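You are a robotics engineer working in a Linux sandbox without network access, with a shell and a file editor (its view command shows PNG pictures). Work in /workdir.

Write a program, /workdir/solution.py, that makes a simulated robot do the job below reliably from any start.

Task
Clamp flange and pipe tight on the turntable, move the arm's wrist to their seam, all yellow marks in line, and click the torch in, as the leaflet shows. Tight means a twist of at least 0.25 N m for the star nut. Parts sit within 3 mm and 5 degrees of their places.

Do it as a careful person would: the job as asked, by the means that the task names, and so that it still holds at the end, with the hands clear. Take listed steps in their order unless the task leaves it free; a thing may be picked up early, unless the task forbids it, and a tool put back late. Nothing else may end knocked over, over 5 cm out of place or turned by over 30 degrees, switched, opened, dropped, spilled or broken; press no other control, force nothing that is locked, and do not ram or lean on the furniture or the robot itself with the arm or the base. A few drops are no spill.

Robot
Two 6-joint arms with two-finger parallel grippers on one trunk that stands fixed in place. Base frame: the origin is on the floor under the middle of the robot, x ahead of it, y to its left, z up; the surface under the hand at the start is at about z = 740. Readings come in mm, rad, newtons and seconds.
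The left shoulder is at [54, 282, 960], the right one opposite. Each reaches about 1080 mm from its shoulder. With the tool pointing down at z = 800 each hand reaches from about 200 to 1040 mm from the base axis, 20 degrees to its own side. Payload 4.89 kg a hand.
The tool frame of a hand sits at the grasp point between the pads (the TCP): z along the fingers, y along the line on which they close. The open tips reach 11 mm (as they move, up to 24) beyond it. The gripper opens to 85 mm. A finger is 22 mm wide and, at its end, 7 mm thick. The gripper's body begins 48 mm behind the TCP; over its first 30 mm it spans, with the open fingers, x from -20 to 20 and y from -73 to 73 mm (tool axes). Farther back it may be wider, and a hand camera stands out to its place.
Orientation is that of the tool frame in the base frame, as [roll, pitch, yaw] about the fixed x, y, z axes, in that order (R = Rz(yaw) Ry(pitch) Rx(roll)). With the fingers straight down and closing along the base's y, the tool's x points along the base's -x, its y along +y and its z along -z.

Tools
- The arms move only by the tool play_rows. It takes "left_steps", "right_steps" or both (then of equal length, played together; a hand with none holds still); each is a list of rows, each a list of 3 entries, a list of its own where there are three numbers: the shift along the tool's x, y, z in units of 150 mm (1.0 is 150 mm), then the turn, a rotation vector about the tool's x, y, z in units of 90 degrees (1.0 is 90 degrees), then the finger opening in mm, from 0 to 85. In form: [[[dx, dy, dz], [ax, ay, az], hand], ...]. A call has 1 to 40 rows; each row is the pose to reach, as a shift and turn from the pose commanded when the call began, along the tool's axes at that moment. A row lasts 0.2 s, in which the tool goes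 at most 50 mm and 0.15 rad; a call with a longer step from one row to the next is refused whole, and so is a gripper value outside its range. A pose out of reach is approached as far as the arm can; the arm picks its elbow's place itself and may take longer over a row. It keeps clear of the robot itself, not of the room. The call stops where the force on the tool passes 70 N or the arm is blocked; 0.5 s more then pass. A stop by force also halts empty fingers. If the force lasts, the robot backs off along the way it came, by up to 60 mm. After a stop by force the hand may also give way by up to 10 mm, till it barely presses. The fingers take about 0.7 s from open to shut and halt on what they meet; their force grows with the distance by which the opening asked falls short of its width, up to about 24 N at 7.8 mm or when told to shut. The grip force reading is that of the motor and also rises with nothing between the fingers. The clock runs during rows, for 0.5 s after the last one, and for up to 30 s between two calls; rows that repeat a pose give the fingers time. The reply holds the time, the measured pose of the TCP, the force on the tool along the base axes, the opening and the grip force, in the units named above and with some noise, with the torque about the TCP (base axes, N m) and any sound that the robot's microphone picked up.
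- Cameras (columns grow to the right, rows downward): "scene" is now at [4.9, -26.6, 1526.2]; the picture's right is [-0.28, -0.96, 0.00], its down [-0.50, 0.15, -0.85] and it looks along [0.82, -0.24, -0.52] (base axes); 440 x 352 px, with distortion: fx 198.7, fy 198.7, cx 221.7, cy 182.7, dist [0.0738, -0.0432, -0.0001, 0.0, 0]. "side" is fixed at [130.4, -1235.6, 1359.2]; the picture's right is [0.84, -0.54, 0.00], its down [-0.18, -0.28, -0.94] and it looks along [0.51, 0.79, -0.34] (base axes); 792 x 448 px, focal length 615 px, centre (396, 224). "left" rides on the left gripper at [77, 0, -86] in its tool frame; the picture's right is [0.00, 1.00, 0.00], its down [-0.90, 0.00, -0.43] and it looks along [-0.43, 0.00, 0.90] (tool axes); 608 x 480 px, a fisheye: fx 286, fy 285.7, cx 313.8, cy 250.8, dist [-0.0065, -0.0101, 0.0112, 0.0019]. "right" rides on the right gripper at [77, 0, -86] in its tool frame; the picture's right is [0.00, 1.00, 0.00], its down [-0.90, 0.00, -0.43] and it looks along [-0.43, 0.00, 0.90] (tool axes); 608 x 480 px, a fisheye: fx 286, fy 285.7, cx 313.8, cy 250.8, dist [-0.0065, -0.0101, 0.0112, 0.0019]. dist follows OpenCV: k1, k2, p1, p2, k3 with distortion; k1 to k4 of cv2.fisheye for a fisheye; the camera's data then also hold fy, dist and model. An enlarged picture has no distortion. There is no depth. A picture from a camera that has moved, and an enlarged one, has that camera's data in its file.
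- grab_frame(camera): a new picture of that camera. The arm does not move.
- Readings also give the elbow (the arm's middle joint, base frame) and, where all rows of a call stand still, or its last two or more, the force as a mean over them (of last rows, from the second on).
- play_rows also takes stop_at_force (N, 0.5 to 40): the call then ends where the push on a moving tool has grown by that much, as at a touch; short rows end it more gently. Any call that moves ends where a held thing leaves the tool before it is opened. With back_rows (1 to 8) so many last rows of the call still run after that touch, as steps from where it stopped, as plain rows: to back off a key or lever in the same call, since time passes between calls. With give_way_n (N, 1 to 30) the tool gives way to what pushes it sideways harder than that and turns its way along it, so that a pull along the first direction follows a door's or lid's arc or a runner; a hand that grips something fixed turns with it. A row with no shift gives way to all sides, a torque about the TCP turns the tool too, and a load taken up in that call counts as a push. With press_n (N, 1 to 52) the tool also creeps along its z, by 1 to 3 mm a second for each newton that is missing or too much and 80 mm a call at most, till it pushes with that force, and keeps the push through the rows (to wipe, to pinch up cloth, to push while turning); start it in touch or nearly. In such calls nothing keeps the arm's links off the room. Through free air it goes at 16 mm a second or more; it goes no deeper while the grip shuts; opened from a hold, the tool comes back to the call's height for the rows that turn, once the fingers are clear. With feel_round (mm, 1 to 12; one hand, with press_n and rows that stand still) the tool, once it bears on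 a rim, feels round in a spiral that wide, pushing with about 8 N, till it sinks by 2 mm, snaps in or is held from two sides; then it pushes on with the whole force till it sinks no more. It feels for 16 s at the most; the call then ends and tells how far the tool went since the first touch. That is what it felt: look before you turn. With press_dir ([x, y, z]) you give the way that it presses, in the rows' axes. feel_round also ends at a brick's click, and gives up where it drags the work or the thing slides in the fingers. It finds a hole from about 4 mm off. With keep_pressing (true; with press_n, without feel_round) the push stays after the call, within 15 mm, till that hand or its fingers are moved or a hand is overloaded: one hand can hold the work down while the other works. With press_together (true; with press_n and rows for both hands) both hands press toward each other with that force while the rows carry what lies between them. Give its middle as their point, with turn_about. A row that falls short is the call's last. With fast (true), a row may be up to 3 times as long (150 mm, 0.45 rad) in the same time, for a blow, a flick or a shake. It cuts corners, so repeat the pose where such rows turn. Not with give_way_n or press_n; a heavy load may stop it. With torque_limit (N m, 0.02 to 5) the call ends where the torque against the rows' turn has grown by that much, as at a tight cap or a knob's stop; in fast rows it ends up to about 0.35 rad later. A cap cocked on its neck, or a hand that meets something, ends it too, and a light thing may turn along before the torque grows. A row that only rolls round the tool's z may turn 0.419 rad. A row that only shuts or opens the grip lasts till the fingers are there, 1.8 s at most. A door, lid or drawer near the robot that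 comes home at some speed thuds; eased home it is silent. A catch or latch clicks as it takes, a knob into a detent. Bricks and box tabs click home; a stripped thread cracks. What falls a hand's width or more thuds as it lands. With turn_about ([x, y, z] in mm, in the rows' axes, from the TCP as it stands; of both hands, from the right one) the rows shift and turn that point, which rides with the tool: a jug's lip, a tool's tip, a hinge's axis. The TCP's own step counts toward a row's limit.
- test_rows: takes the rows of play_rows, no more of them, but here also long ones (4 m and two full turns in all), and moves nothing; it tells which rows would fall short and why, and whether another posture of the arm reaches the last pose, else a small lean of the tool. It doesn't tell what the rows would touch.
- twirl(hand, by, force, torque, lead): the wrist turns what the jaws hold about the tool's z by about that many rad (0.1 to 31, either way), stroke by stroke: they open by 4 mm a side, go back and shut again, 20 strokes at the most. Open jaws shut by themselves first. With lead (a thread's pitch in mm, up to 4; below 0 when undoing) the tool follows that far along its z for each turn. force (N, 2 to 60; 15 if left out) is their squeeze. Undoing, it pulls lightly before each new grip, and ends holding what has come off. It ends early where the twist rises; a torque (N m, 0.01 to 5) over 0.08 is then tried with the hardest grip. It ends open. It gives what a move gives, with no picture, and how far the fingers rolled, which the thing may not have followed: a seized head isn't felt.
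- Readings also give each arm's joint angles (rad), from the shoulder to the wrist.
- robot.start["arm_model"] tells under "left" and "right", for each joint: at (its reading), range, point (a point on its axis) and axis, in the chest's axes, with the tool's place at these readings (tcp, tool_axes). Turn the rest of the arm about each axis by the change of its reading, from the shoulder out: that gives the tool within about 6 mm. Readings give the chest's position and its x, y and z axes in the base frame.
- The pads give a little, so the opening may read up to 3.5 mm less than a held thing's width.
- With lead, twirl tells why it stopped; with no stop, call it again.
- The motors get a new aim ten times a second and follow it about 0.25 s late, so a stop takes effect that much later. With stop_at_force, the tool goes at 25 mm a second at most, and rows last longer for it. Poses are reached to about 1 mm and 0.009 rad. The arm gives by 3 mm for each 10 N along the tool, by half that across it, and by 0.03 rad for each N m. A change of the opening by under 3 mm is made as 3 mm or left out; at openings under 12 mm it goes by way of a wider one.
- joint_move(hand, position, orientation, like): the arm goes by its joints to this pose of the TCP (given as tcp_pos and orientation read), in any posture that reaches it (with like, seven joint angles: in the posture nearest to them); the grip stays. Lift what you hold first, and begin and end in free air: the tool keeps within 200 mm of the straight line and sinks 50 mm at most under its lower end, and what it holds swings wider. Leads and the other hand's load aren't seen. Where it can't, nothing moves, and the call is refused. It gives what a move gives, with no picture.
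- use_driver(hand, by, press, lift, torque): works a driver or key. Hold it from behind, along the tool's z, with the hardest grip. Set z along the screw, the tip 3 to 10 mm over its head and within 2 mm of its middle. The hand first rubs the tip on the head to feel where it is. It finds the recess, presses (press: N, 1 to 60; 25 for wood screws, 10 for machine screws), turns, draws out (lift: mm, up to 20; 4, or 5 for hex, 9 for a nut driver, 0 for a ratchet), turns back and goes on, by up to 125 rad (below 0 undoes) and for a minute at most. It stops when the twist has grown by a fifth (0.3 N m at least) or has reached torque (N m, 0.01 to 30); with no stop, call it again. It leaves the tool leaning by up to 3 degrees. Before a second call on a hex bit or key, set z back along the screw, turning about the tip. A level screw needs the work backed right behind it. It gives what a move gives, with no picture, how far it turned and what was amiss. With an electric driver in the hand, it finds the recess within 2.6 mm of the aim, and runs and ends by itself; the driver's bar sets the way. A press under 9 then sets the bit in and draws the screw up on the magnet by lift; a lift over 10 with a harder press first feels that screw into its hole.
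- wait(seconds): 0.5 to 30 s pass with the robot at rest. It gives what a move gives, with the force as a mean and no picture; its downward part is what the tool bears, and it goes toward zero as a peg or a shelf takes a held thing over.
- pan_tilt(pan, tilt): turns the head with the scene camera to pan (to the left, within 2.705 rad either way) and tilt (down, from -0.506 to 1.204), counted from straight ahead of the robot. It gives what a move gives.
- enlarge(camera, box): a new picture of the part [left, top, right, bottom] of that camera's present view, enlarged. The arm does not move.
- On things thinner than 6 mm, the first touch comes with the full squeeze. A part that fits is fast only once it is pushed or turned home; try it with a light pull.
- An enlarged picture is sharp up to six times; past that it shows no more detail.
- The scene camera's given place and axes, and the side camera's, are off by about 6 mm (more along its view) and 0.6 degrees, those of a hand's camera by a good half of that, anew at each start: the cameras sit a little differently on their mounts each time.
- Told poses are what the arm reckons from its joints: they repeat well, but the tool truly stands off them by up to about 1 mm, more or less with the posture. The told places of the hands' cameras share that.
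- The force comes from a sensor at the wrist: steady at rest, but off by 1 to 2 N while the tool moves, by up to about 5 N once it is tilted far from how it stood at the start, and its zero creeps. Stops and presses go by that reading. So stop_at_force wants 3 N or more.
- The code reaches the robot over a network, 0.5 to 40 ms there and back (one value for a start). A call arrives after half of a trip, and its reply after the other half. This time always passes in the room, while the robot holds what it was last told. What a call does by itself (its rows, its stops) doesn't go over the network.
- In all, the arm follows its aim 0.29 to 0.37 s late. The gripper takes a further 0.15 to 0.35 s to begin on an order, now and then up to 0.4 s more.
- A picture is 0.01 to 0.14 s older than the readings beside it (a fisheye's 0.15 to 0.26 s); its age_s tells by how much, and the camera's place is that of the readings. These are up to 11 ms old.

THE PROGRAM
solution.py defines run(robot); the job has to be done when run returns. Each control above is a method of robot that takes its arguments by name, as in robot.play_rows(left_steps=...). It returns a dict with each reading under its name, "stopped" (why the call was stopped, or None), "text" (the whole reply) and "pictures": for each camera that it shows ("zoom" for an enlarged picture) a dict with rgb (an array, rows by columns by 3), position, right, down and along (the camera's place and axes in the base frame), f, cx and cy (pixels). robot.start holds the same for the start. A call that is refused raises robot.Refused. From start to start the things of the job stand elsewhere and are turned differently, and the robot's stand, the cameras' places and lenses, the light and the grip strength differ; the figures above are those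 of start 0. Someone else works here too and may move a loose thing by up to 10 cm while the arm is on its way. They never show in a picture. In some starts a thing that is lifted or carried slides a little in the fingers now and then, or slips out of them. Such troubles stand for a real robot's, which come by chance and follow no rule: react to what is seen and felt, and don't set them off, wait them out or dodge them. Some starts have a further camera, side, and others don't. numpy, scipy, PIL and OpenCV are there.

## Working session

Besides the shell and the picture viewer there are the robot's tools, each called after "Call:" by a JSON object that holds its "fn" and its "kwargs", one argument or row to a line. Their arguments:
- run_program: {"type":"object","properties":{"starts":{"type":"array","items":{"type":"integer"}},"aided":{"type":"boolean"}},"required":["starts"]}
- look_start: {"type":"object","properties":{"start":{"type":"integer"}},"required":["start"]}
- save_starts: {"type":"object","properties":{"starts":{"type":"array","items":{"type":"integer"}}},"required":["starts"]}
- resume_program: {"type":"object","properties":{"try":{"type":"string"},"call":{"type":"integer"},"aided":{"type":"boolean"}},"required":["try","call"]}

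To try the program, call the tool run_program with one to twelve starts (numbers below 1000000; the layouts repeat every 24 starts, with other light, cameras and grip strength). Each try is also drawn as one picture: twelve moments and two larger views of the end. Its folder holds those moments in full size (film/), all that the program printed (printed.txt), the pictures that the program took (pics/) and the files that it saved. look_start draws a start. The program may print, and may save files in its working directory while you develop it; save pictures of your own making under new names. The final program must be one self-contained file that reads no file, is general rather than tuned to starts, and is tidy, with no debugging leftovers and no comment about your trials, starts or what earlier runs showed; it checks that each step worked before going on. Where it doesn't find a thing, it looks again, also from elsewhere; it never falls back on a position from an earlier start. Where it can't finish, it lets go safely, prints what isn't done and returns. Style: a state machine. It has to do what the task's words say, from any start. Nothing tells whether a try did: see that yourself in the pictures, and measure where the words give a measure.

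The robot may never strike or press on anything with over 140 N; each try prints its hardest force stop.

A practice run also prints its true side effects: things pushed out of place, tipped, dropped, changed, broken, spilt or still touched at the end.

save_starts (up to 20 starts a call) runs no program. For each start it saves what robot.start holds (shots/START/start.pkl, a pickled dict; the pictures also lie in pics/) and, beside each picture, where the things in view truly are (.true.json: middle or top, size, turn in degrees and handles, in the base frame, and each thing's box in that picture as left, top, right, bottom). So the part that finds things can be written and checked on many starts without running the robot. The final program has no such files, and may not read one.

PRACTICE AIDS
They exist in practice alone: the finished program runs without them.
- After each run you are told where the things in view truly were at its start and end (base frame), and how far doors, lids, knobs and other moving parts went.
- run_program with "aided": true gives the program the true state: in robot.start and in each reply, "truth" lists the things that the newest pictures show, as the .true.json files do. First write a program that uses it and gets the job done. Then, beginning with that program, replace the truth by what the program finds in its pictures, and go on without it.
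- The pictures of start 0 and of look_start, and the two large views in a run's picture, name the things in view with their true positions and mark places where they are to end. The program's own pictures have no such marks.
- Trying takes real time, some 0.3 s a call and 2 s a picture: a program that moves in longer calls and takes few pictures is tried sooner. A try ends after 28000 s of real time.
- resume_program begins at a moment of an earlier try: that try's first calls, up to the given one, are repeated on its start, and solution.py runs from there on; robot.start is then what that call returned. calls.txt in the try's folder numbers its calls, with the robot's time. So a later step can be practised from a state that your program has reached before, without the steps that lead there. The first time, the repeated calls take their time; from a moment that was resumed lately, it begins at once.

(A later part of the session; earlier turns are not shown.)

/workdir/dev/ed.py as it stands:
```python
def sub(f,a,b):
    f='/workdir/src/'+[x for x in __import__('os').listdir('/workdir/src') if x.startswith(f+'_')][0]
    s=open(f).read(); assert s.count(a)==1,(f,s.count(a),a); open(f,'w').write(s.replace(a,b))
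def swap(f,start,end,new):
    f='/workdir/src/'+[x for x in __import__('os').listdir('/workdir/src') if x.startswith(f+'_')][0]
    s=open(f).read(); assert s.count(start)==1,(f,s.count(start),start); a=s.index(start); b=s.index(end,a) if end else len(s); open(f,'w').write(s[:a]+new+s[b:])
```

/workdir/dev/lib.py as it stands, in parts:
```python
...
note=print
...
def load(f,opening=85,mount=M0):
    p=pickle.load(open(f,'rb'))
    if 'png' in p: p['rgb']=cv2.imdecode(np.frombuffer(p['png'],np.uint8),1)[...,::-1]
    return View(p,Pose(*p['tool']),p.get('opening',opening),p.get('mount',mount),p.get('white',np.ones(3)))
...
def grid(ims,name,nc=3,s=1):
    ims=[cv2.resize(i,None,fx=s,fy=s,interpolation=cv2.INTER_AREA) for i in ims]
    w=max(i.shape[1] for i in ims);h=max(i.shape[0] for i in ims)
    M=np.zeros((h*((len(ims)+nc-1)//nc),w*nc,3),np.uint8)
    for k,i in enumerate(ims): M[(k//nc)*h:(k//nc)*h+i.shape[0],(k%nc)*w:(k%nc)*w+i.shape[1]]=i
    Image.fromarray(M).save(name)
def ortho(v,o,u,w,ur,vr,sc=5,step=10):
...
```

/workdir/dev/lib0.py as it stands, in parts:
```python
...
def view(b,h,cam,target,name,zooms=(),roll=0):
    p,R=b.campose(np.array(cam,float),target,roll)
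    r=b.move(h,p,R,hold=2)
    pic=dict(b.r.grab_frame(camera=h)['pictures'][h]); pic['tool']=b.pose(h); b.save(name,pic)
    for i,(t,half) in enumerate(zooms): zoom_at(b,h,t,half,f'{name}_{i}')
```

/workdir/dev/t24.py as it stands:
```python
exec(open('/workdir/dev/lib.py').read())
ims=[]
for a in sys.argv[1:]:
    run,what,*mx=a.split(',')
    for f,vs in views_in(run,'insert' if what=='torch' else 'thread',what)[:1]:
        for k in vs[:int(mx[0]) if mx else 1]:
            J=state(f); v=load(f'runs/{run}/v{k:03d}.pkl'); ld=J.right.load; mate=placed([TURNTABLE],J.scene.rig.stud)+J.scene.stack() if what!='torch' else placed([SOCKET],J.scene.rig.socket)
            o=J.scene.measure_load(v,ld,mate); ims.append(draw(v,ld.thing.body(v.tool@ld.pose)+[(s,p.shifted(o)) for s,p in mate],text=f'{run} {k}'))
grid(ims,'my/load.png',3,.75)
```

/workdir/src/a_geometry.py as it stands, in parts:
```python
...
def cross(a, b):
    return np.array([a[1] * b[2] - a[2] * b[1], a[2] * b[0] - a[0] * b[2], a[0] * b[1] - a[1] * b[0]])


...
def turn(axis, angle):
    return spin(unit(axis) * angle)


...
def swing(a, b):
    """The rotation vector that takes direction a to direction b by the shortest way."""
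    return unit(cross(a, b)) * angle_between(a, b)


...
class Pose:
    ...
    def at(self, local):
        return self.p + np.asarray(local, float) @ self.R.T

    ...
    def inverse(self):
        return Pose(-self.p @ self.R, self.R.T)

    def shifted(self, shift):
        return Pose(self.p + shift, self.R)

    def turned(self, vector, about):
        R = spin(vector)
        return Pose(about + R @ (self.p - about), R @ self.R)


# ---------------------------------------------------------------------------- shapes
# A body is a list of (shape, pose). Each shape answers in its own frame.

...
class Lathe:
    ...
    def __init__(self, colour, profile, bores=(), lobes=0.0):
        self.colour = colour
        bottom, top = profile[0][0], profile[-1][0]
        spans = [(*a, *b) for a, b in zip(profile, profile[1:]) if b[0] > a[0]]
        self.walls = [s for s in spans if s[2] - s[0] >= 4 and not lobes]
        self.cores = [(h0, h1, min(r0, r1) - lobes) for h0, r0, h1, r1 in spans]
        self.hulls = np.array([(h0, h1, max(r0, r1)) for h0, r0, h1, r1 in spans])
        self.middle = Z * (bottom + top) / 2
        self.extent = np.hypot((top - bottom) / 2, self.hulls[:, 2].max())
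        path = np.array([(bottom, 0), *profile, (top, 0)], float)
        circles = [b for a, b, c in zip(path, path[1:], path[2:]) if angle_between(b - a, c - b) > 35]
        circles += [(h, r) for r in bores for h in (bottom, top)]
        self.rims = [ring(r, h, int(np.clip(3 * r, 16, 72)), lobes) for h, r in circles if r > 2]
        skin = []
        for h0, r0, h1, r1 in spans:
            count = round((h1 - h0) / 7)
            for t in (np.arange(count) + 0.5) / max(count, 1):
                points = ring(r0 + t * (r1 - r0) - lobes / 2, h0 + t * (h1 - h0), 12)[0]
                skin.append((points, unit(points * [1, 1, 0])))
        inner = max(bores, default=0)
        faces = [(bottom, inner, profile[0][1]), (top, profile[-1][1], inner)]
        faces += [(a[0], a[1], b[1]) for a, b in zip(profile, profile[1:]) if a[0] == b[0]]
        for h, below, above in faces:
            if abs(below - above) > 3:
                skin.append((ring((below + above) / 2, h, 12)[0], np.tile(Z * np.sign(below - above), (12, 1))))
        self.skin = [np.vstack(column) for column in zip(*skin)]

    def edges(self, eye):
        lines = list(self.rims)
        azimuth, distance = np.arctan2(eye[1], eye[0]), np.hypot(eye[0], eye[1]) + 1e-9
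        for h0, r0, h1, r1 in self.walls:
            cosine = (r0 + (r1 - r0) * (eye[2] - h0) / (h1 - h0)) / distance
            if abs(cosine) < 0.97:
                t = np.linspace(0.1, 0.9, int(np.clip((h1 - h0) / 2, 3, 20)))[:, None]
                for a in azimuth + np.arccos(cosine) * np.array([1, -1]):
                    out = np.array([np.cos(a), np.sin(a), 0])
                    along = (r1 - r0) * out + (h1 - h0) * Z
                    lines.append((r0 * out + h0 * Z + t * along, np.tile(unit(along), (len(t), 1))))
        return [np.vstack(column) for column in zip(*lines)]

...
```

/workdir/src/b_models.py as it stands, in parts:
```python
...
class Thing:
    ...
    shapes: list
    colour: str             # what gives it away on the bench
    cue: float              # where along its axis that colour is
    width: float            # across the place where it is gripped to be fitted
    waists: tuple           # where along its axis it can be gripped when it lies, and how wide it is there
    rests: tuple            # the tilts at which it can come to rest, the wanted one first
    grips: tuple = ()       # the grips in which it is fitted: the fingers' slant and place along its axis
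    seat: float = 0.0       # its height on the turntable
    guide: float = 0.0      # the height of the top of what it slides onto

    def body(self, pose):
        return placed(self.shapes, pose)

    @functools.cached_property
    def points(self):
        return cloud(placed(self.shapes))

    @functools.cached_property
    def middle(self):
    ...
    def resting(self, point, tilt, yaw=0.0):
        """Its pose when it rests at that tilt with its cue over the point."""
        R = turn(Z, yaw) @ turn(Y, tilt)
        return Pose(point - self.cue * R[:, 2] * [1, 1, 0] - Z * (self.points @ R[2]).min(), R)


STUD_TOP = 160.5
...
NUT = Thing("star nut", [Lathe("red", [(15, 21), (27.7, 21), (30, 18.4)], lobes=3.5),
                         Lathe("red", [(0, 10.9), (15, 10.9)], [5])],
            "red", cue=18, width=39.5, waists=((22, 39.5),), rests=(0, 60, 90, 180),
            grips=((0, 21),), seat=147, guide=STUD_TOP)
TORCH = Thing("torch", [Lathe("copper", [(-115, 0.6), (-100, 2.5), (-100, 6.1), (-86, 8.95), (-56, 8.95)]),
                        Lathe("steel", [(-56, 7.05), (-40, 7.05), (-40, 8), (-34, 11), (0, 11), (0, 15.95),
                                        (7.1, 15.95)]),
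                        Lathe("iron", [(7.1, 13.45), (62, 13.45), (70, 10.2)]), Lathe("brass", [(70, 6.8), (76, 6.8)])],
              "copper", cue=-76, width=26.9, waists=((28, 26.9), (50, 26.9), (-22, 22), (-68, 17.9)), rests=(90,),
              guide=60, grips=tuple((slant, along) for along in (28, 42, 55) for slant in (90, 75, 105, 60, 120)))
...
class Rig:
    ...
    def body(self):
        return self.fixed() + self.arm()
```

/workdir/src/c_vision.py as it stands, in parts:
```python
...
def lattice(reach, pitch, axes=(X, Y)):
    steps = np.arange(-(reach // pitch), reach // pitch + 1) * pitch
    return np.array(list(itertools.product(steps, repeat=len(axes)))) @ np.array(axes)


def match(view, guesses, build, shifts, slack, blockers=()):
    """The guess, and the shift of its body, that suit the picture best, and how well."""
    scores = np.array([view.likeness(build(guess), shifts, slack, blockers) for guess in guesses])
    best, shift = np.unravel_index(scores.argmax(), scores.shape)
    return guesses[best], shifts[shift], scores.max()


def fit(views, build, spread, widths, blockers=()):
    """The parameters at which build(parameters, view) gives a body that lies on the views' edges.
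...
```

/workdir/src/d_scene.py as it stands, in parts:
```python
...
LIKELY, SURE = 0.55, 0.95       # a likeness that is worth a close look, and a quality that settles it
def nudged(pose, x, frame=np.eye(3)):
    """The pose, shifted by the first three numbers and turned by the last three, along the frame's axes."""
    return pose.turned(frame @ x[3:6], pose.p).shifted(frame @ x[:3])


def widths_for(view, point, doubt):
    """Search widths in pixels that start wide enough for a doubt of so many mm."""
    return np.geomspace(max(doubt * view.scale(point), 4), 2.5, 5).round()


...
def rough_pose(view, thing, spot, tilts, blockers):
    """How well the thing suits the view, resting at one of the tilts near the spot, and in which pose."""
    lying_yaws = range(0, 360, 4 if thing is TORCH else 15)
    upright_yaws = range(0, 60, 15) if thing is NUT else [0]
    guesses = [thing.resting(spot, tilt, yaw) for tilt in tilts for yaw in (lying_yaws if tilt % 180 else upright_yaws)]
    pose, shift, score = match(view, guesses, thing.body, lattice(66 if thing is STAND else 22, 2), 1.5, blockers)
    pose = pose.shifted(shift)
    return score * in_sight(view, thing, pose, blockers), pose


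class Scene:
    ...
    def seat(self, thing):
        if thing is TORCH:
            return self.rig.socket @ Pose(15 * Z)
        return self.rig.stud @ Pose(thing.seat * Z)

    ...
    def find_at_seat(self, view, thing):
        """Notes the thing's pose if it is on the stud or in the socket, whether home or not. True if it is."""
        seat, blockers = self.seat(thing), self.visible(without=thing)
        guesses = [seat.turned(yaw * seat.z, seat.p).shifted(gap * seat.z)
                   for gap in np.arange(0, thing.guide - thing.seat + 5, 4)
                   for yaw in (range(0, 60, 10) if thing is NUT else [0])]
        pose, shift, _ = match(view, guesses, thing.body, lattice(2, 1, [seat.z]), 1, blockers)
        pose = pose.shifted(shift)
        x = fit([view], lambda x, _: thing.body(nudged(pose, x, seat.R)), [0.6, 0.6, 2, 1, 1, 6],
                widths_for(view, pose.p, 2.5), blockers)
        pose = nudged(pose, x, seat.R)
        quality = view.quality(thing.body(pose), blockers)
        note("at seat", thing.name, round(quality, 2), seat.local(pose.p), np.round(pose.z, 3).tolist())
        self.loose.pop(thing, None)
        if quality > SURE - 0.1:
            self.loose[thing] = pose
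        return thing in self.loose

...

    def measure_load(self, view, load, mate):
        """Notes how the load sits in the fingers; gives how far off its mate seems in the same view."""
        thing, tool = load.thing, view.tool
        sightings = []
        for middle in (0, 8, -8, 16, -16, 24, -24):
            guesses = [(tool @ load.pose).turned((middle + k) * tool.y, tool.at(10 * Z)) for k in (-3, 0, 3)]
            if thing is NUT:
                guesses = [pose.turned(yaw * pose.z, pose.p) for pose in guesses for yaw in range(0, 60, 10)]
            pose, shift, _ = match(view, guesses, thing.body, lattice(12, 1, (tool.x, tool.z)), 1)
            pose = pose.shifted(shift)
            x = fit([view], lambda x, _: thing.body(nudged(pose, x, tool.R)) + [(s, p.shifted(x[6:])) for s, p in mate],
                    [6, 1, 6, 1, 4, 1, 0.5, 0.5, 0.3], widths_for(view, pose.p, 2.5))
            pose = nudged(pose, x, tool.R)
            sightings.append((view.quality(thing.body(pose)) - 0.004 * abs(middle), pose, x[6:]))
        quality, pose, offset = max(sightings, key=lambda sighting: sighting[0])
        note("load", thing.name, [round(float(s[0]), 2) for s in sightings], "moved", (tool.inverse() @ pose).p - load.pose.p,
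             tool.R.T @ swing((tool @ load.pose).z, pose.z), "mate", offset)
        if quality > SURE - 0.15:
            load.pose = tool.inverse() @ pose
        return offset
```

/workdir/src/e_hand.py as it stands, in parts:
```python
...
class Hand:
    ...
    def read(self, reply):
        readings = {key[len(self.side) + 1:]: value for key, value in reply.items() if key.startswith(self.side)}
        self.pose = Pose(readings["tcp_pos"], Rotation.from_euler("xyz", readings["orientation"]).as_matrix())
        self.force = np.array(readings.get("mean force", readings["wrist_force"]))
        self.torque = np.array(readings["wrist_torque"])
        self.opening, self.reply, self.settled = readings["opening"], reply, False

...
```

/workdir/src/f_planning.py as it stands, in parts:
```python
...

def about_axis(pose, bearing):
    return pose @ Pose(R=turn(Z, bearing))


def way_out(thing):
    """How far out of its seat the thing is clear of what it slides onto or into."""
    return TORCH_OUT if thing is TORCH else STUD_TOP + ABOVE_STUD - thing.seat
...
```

View /workdir/my/load.png

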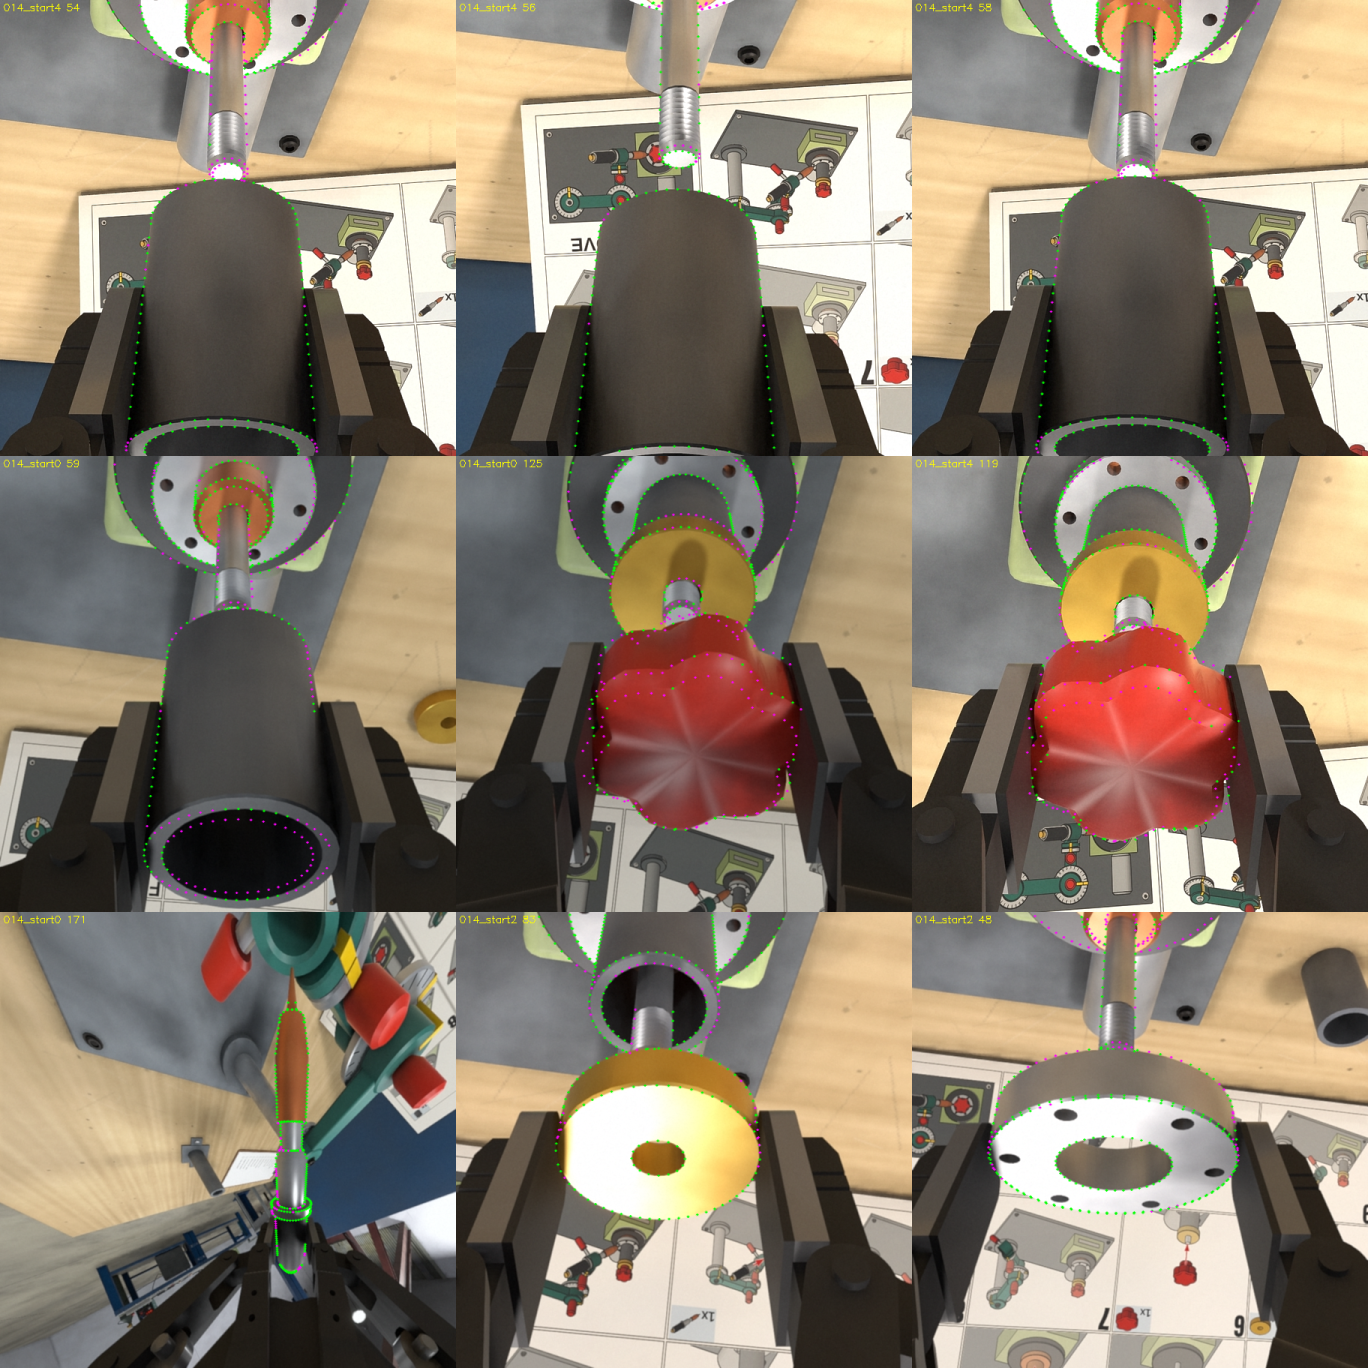

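```bash
cd /workdir && cat > dev/t25.py <<'EOF'
exec(open('/workdir/dev/lib.py').read())
ims=[]
for run,k,S in (('014_start0',132,(820,-130)),('014_start0',159,(820,-130))):
    v=load(f'runs/{run}/v{k:03d}.pkl'); ims.append(ortho(v,[*S,740+147+27.7],X,Y,(-30,30),(-30,30),sc=8,step=10))
ims.append(cv2.resize(load('runs/014_start0/v132.pkl').rgb.astype(np.uint8),(480,480)))
for k in (108,119): ims.append(cv2.resize(load(f'runs/014_start0/v{k}.pkl').rgb.astype(np.uint8),(480,480)))
ims.append(cv2.resize(load('runs/014_start0/v020.pkl').rgb.astype(np.uint8),(480,480)))
grid(ims,'my/nut.png',3)
EOF
OMP_NUM_THREADS=1 python dev/t25.py
```

```text
(no output)
```

View /workdir/my/nut.png

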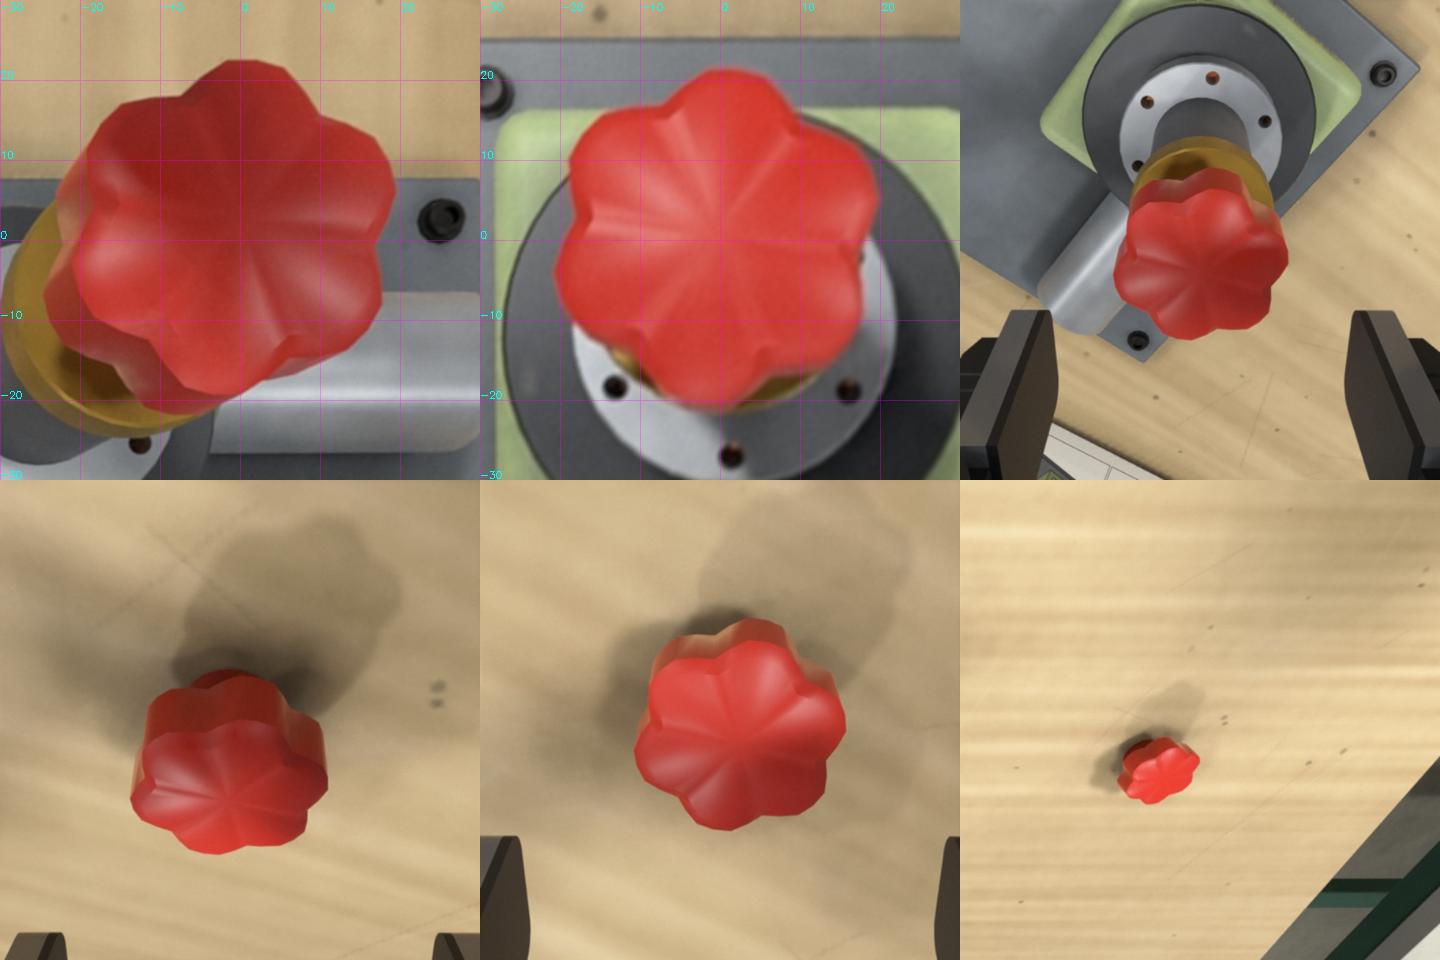

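```bash
cd /workdir && python - <<'EOF'
exec(open('/workdir/dev/ed.py').read())
sub('a',"        lines = list(self.rims)\n","""        lines = []
        for points, tangents in self.rims:
            facing = ((eye - points) * np.cross(tangents, Z)).sum(1) > 0
            near_end = (points[:, 2] > self.middle[2]) == (eye[2] > self.middle[2])
            lines.append((points[facing | near_end], tangents[facing | near_end]) if self.lobes else (points, tangents))
""")
sub('a',"        self.colour = colour\n        bottom, top","        self.colour, self.lobes = colour, lobes\n        bottom, top")
swap('d',"    def measure_load(",None,'''    def measure_load(self, view, load, mate):
        """Notes how the load sits in the fingers; gives how far off its mate seems in the same view."""
        thing, tool = load.thing, view.tool
        shifts = np.vstack([lattice(12, 1, (tool.x, tool.z)) + k * tool.y for k in (-1, 0, 1)])

        def moved(pose, x):
            return about_axis(nudged(pose, x, tool.R), x[9])

        sightings = []
        for middle in (0, 8, -8, 16, -16, 24, -24):
            guesses = [about_axis((tool @ load.pose).turned((middle + k) * tool.y, tool.at(10 * Z)), bearing)
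                       for k in (-3, 0, 3) for bearing in thing.bearings]
            pose, shift, _ = match(view, guesses, thing.body, shifts, 0.7)
            pose = pose.shifted(shift)
            x = fit([view], lambda x, _: thing.body(moved(pose, x)) + [(s, p.shifted(x[6:9])) for s, p in mate],
                    [6, 1, 6, 1, 4, 1, 0.5, 0.5, 0.3, 6], widths_for(view, pose.p, 2))
            sightings.append((view.quality(thing.body(moved(pose, x))) - 0.004 * abs(middle), moved(pose, x), x[6:9]))
        quality, pose, offset = max(sightings, key=lambda sighting: sighting[0])
        note("load", thing.name, [round(float(s[0]), 2) for s in sightings], "moved", (tool.inverse() @ pose).p - load.pose.p,
             tool.R.T @ swing((tool @ load.pose).z, pose.z), "mate", offset)
        if quality > SURE - 0.1:
            load.pose = tool.inverse() @ pose
        return offset


''')
sub('f','''def about_axis(pose, bearing):
    return pose @ Pose(R=turn(Z, bearing))


''','')
sub('a','''# ---------------------------------------------------------------------------- shapes
''','''def about_axis(pose, bearing):
    return pose @ Pose(R=turn(Z, bearing))


# ---------------------------------------------------------------------------- shapes
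''')
sub('b',"    guide: float = 0.0      # the height of the top of what it slides onto\n","    guide: float = 0.0      # the height of the top of what it slides onto\n    bearings: tuple = (0,)  # the turns about its axis that look different\n")
sub('b',"grips=((0, 21),), seat=147, guide=STUD_TOP)","grips=((0, 21),), seat=147, guide=STUD_TOP, bearings=(0, 10, 20, 30, 40, 50))")
swap('d',"    lying_yaws = range","    pose, shift, score = match(view, guesses, thing.body, lattice(66",'''    yaws = range(0, 360, 4 if thing is TORCH else 15)
    guesses = [thing.resting(spot, tilt, yaw) for tilt in tilts for yaw in (yaws if tilt % 180 else thing.bearings)]
''')
sub('d','''seat.turned(yaw * seat.z, seat.p).shifted(gap * seat.z)
                   for gap in np.arange(0, thing.guide - thing.seat + 5, 4)
                   for yaw in (range(0, 60, 10) if thing is NUT else [0])]''','''about_axis(seat, bearing).shifted(gap * seat.z)
                   for gap in np.arange(0, thing.guide - thing.seat + 5, 4) for bearing in thing.bearings]''')
EOF
time OMP_NUM_THREADS=1 python dev/t24.py 014_start4,pipe 014_start0,pipe 014_start0,nut 014_start4,nut 014_start2,nut 014_start8,nut 014_start0,torch 014_start2,washer 014_start2,flange
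```

```text
load pipe [1.41, 0.82, 1.38, 0.83, 1.07, 0.75, 0.87] moved [-0.84  0.08 -0.01] [-0.22  0.31  0.1 ] mate [0.85 0.56 0.26]
load pipe [1.46, 1.14, 1.43, 0.99, 0.83, 0.86, 0.8] moved [0.06 1.43 0.05] [-0.12  0.97  0.03] mate [1.01 0.6  0.18]
load star nut [1.07, 1.05, 0.74, 0.65, 0.69, 0.76, 0.59] moved [-0.09  1.06 -1.29] [-0.02  0.56 -0.  ] mate [ 1.04 -0.89  0.11]
load star nut [1.12, 1.13, 0.88, 0.66, 0.84, 0.7, 0.77] moved [0.37 0.02 1.03] [-0.77  0.68 -0.  ] mate [ 1.48 -0.99  0.1 ]
load star nut [1.12, 1.08, 1.07, 0.71, 0.78, 0.78, 0.73] moved [1.38 0.11 1.5 ] [-0.27  0.73 -0.  ] mate [ 1.27 -0.21  0.17]
load star nut [1.07, 1.08, 0.75, 0.69, 0.72, 0.69, 0.64] moved [ 1.07  0.38 -0.42] [-0.18  0.46  0.  ] mate [ 0.04 -0.48  0.06]
load torch [1.17, 0.95, 1.02, 0.88, 0.95, 0.6, 0.67] moved [ 0.79  2.06 -0.28] [-0.    0.17 -0.75] mate [0. 0. 0.]
load washer [1.12, 1.1, 1.09, 0.45, 0.9, 0.46, 0.51] moved [-0.93  0.35 -0.18] [-0.41  1.21  0.09] mate [ 2.24 -1.42  0.52]
load flange [1.32, 1.29, 0.88, 0.82, 0.72, 0.66, 0.68] moved [-2.64 -0.43  0.05] [-0.02 -0.1   0.01] mate [0.43 0.03 0.15]
real	0m18.725s
user	0m18.306s
sys	0m0.392s
```

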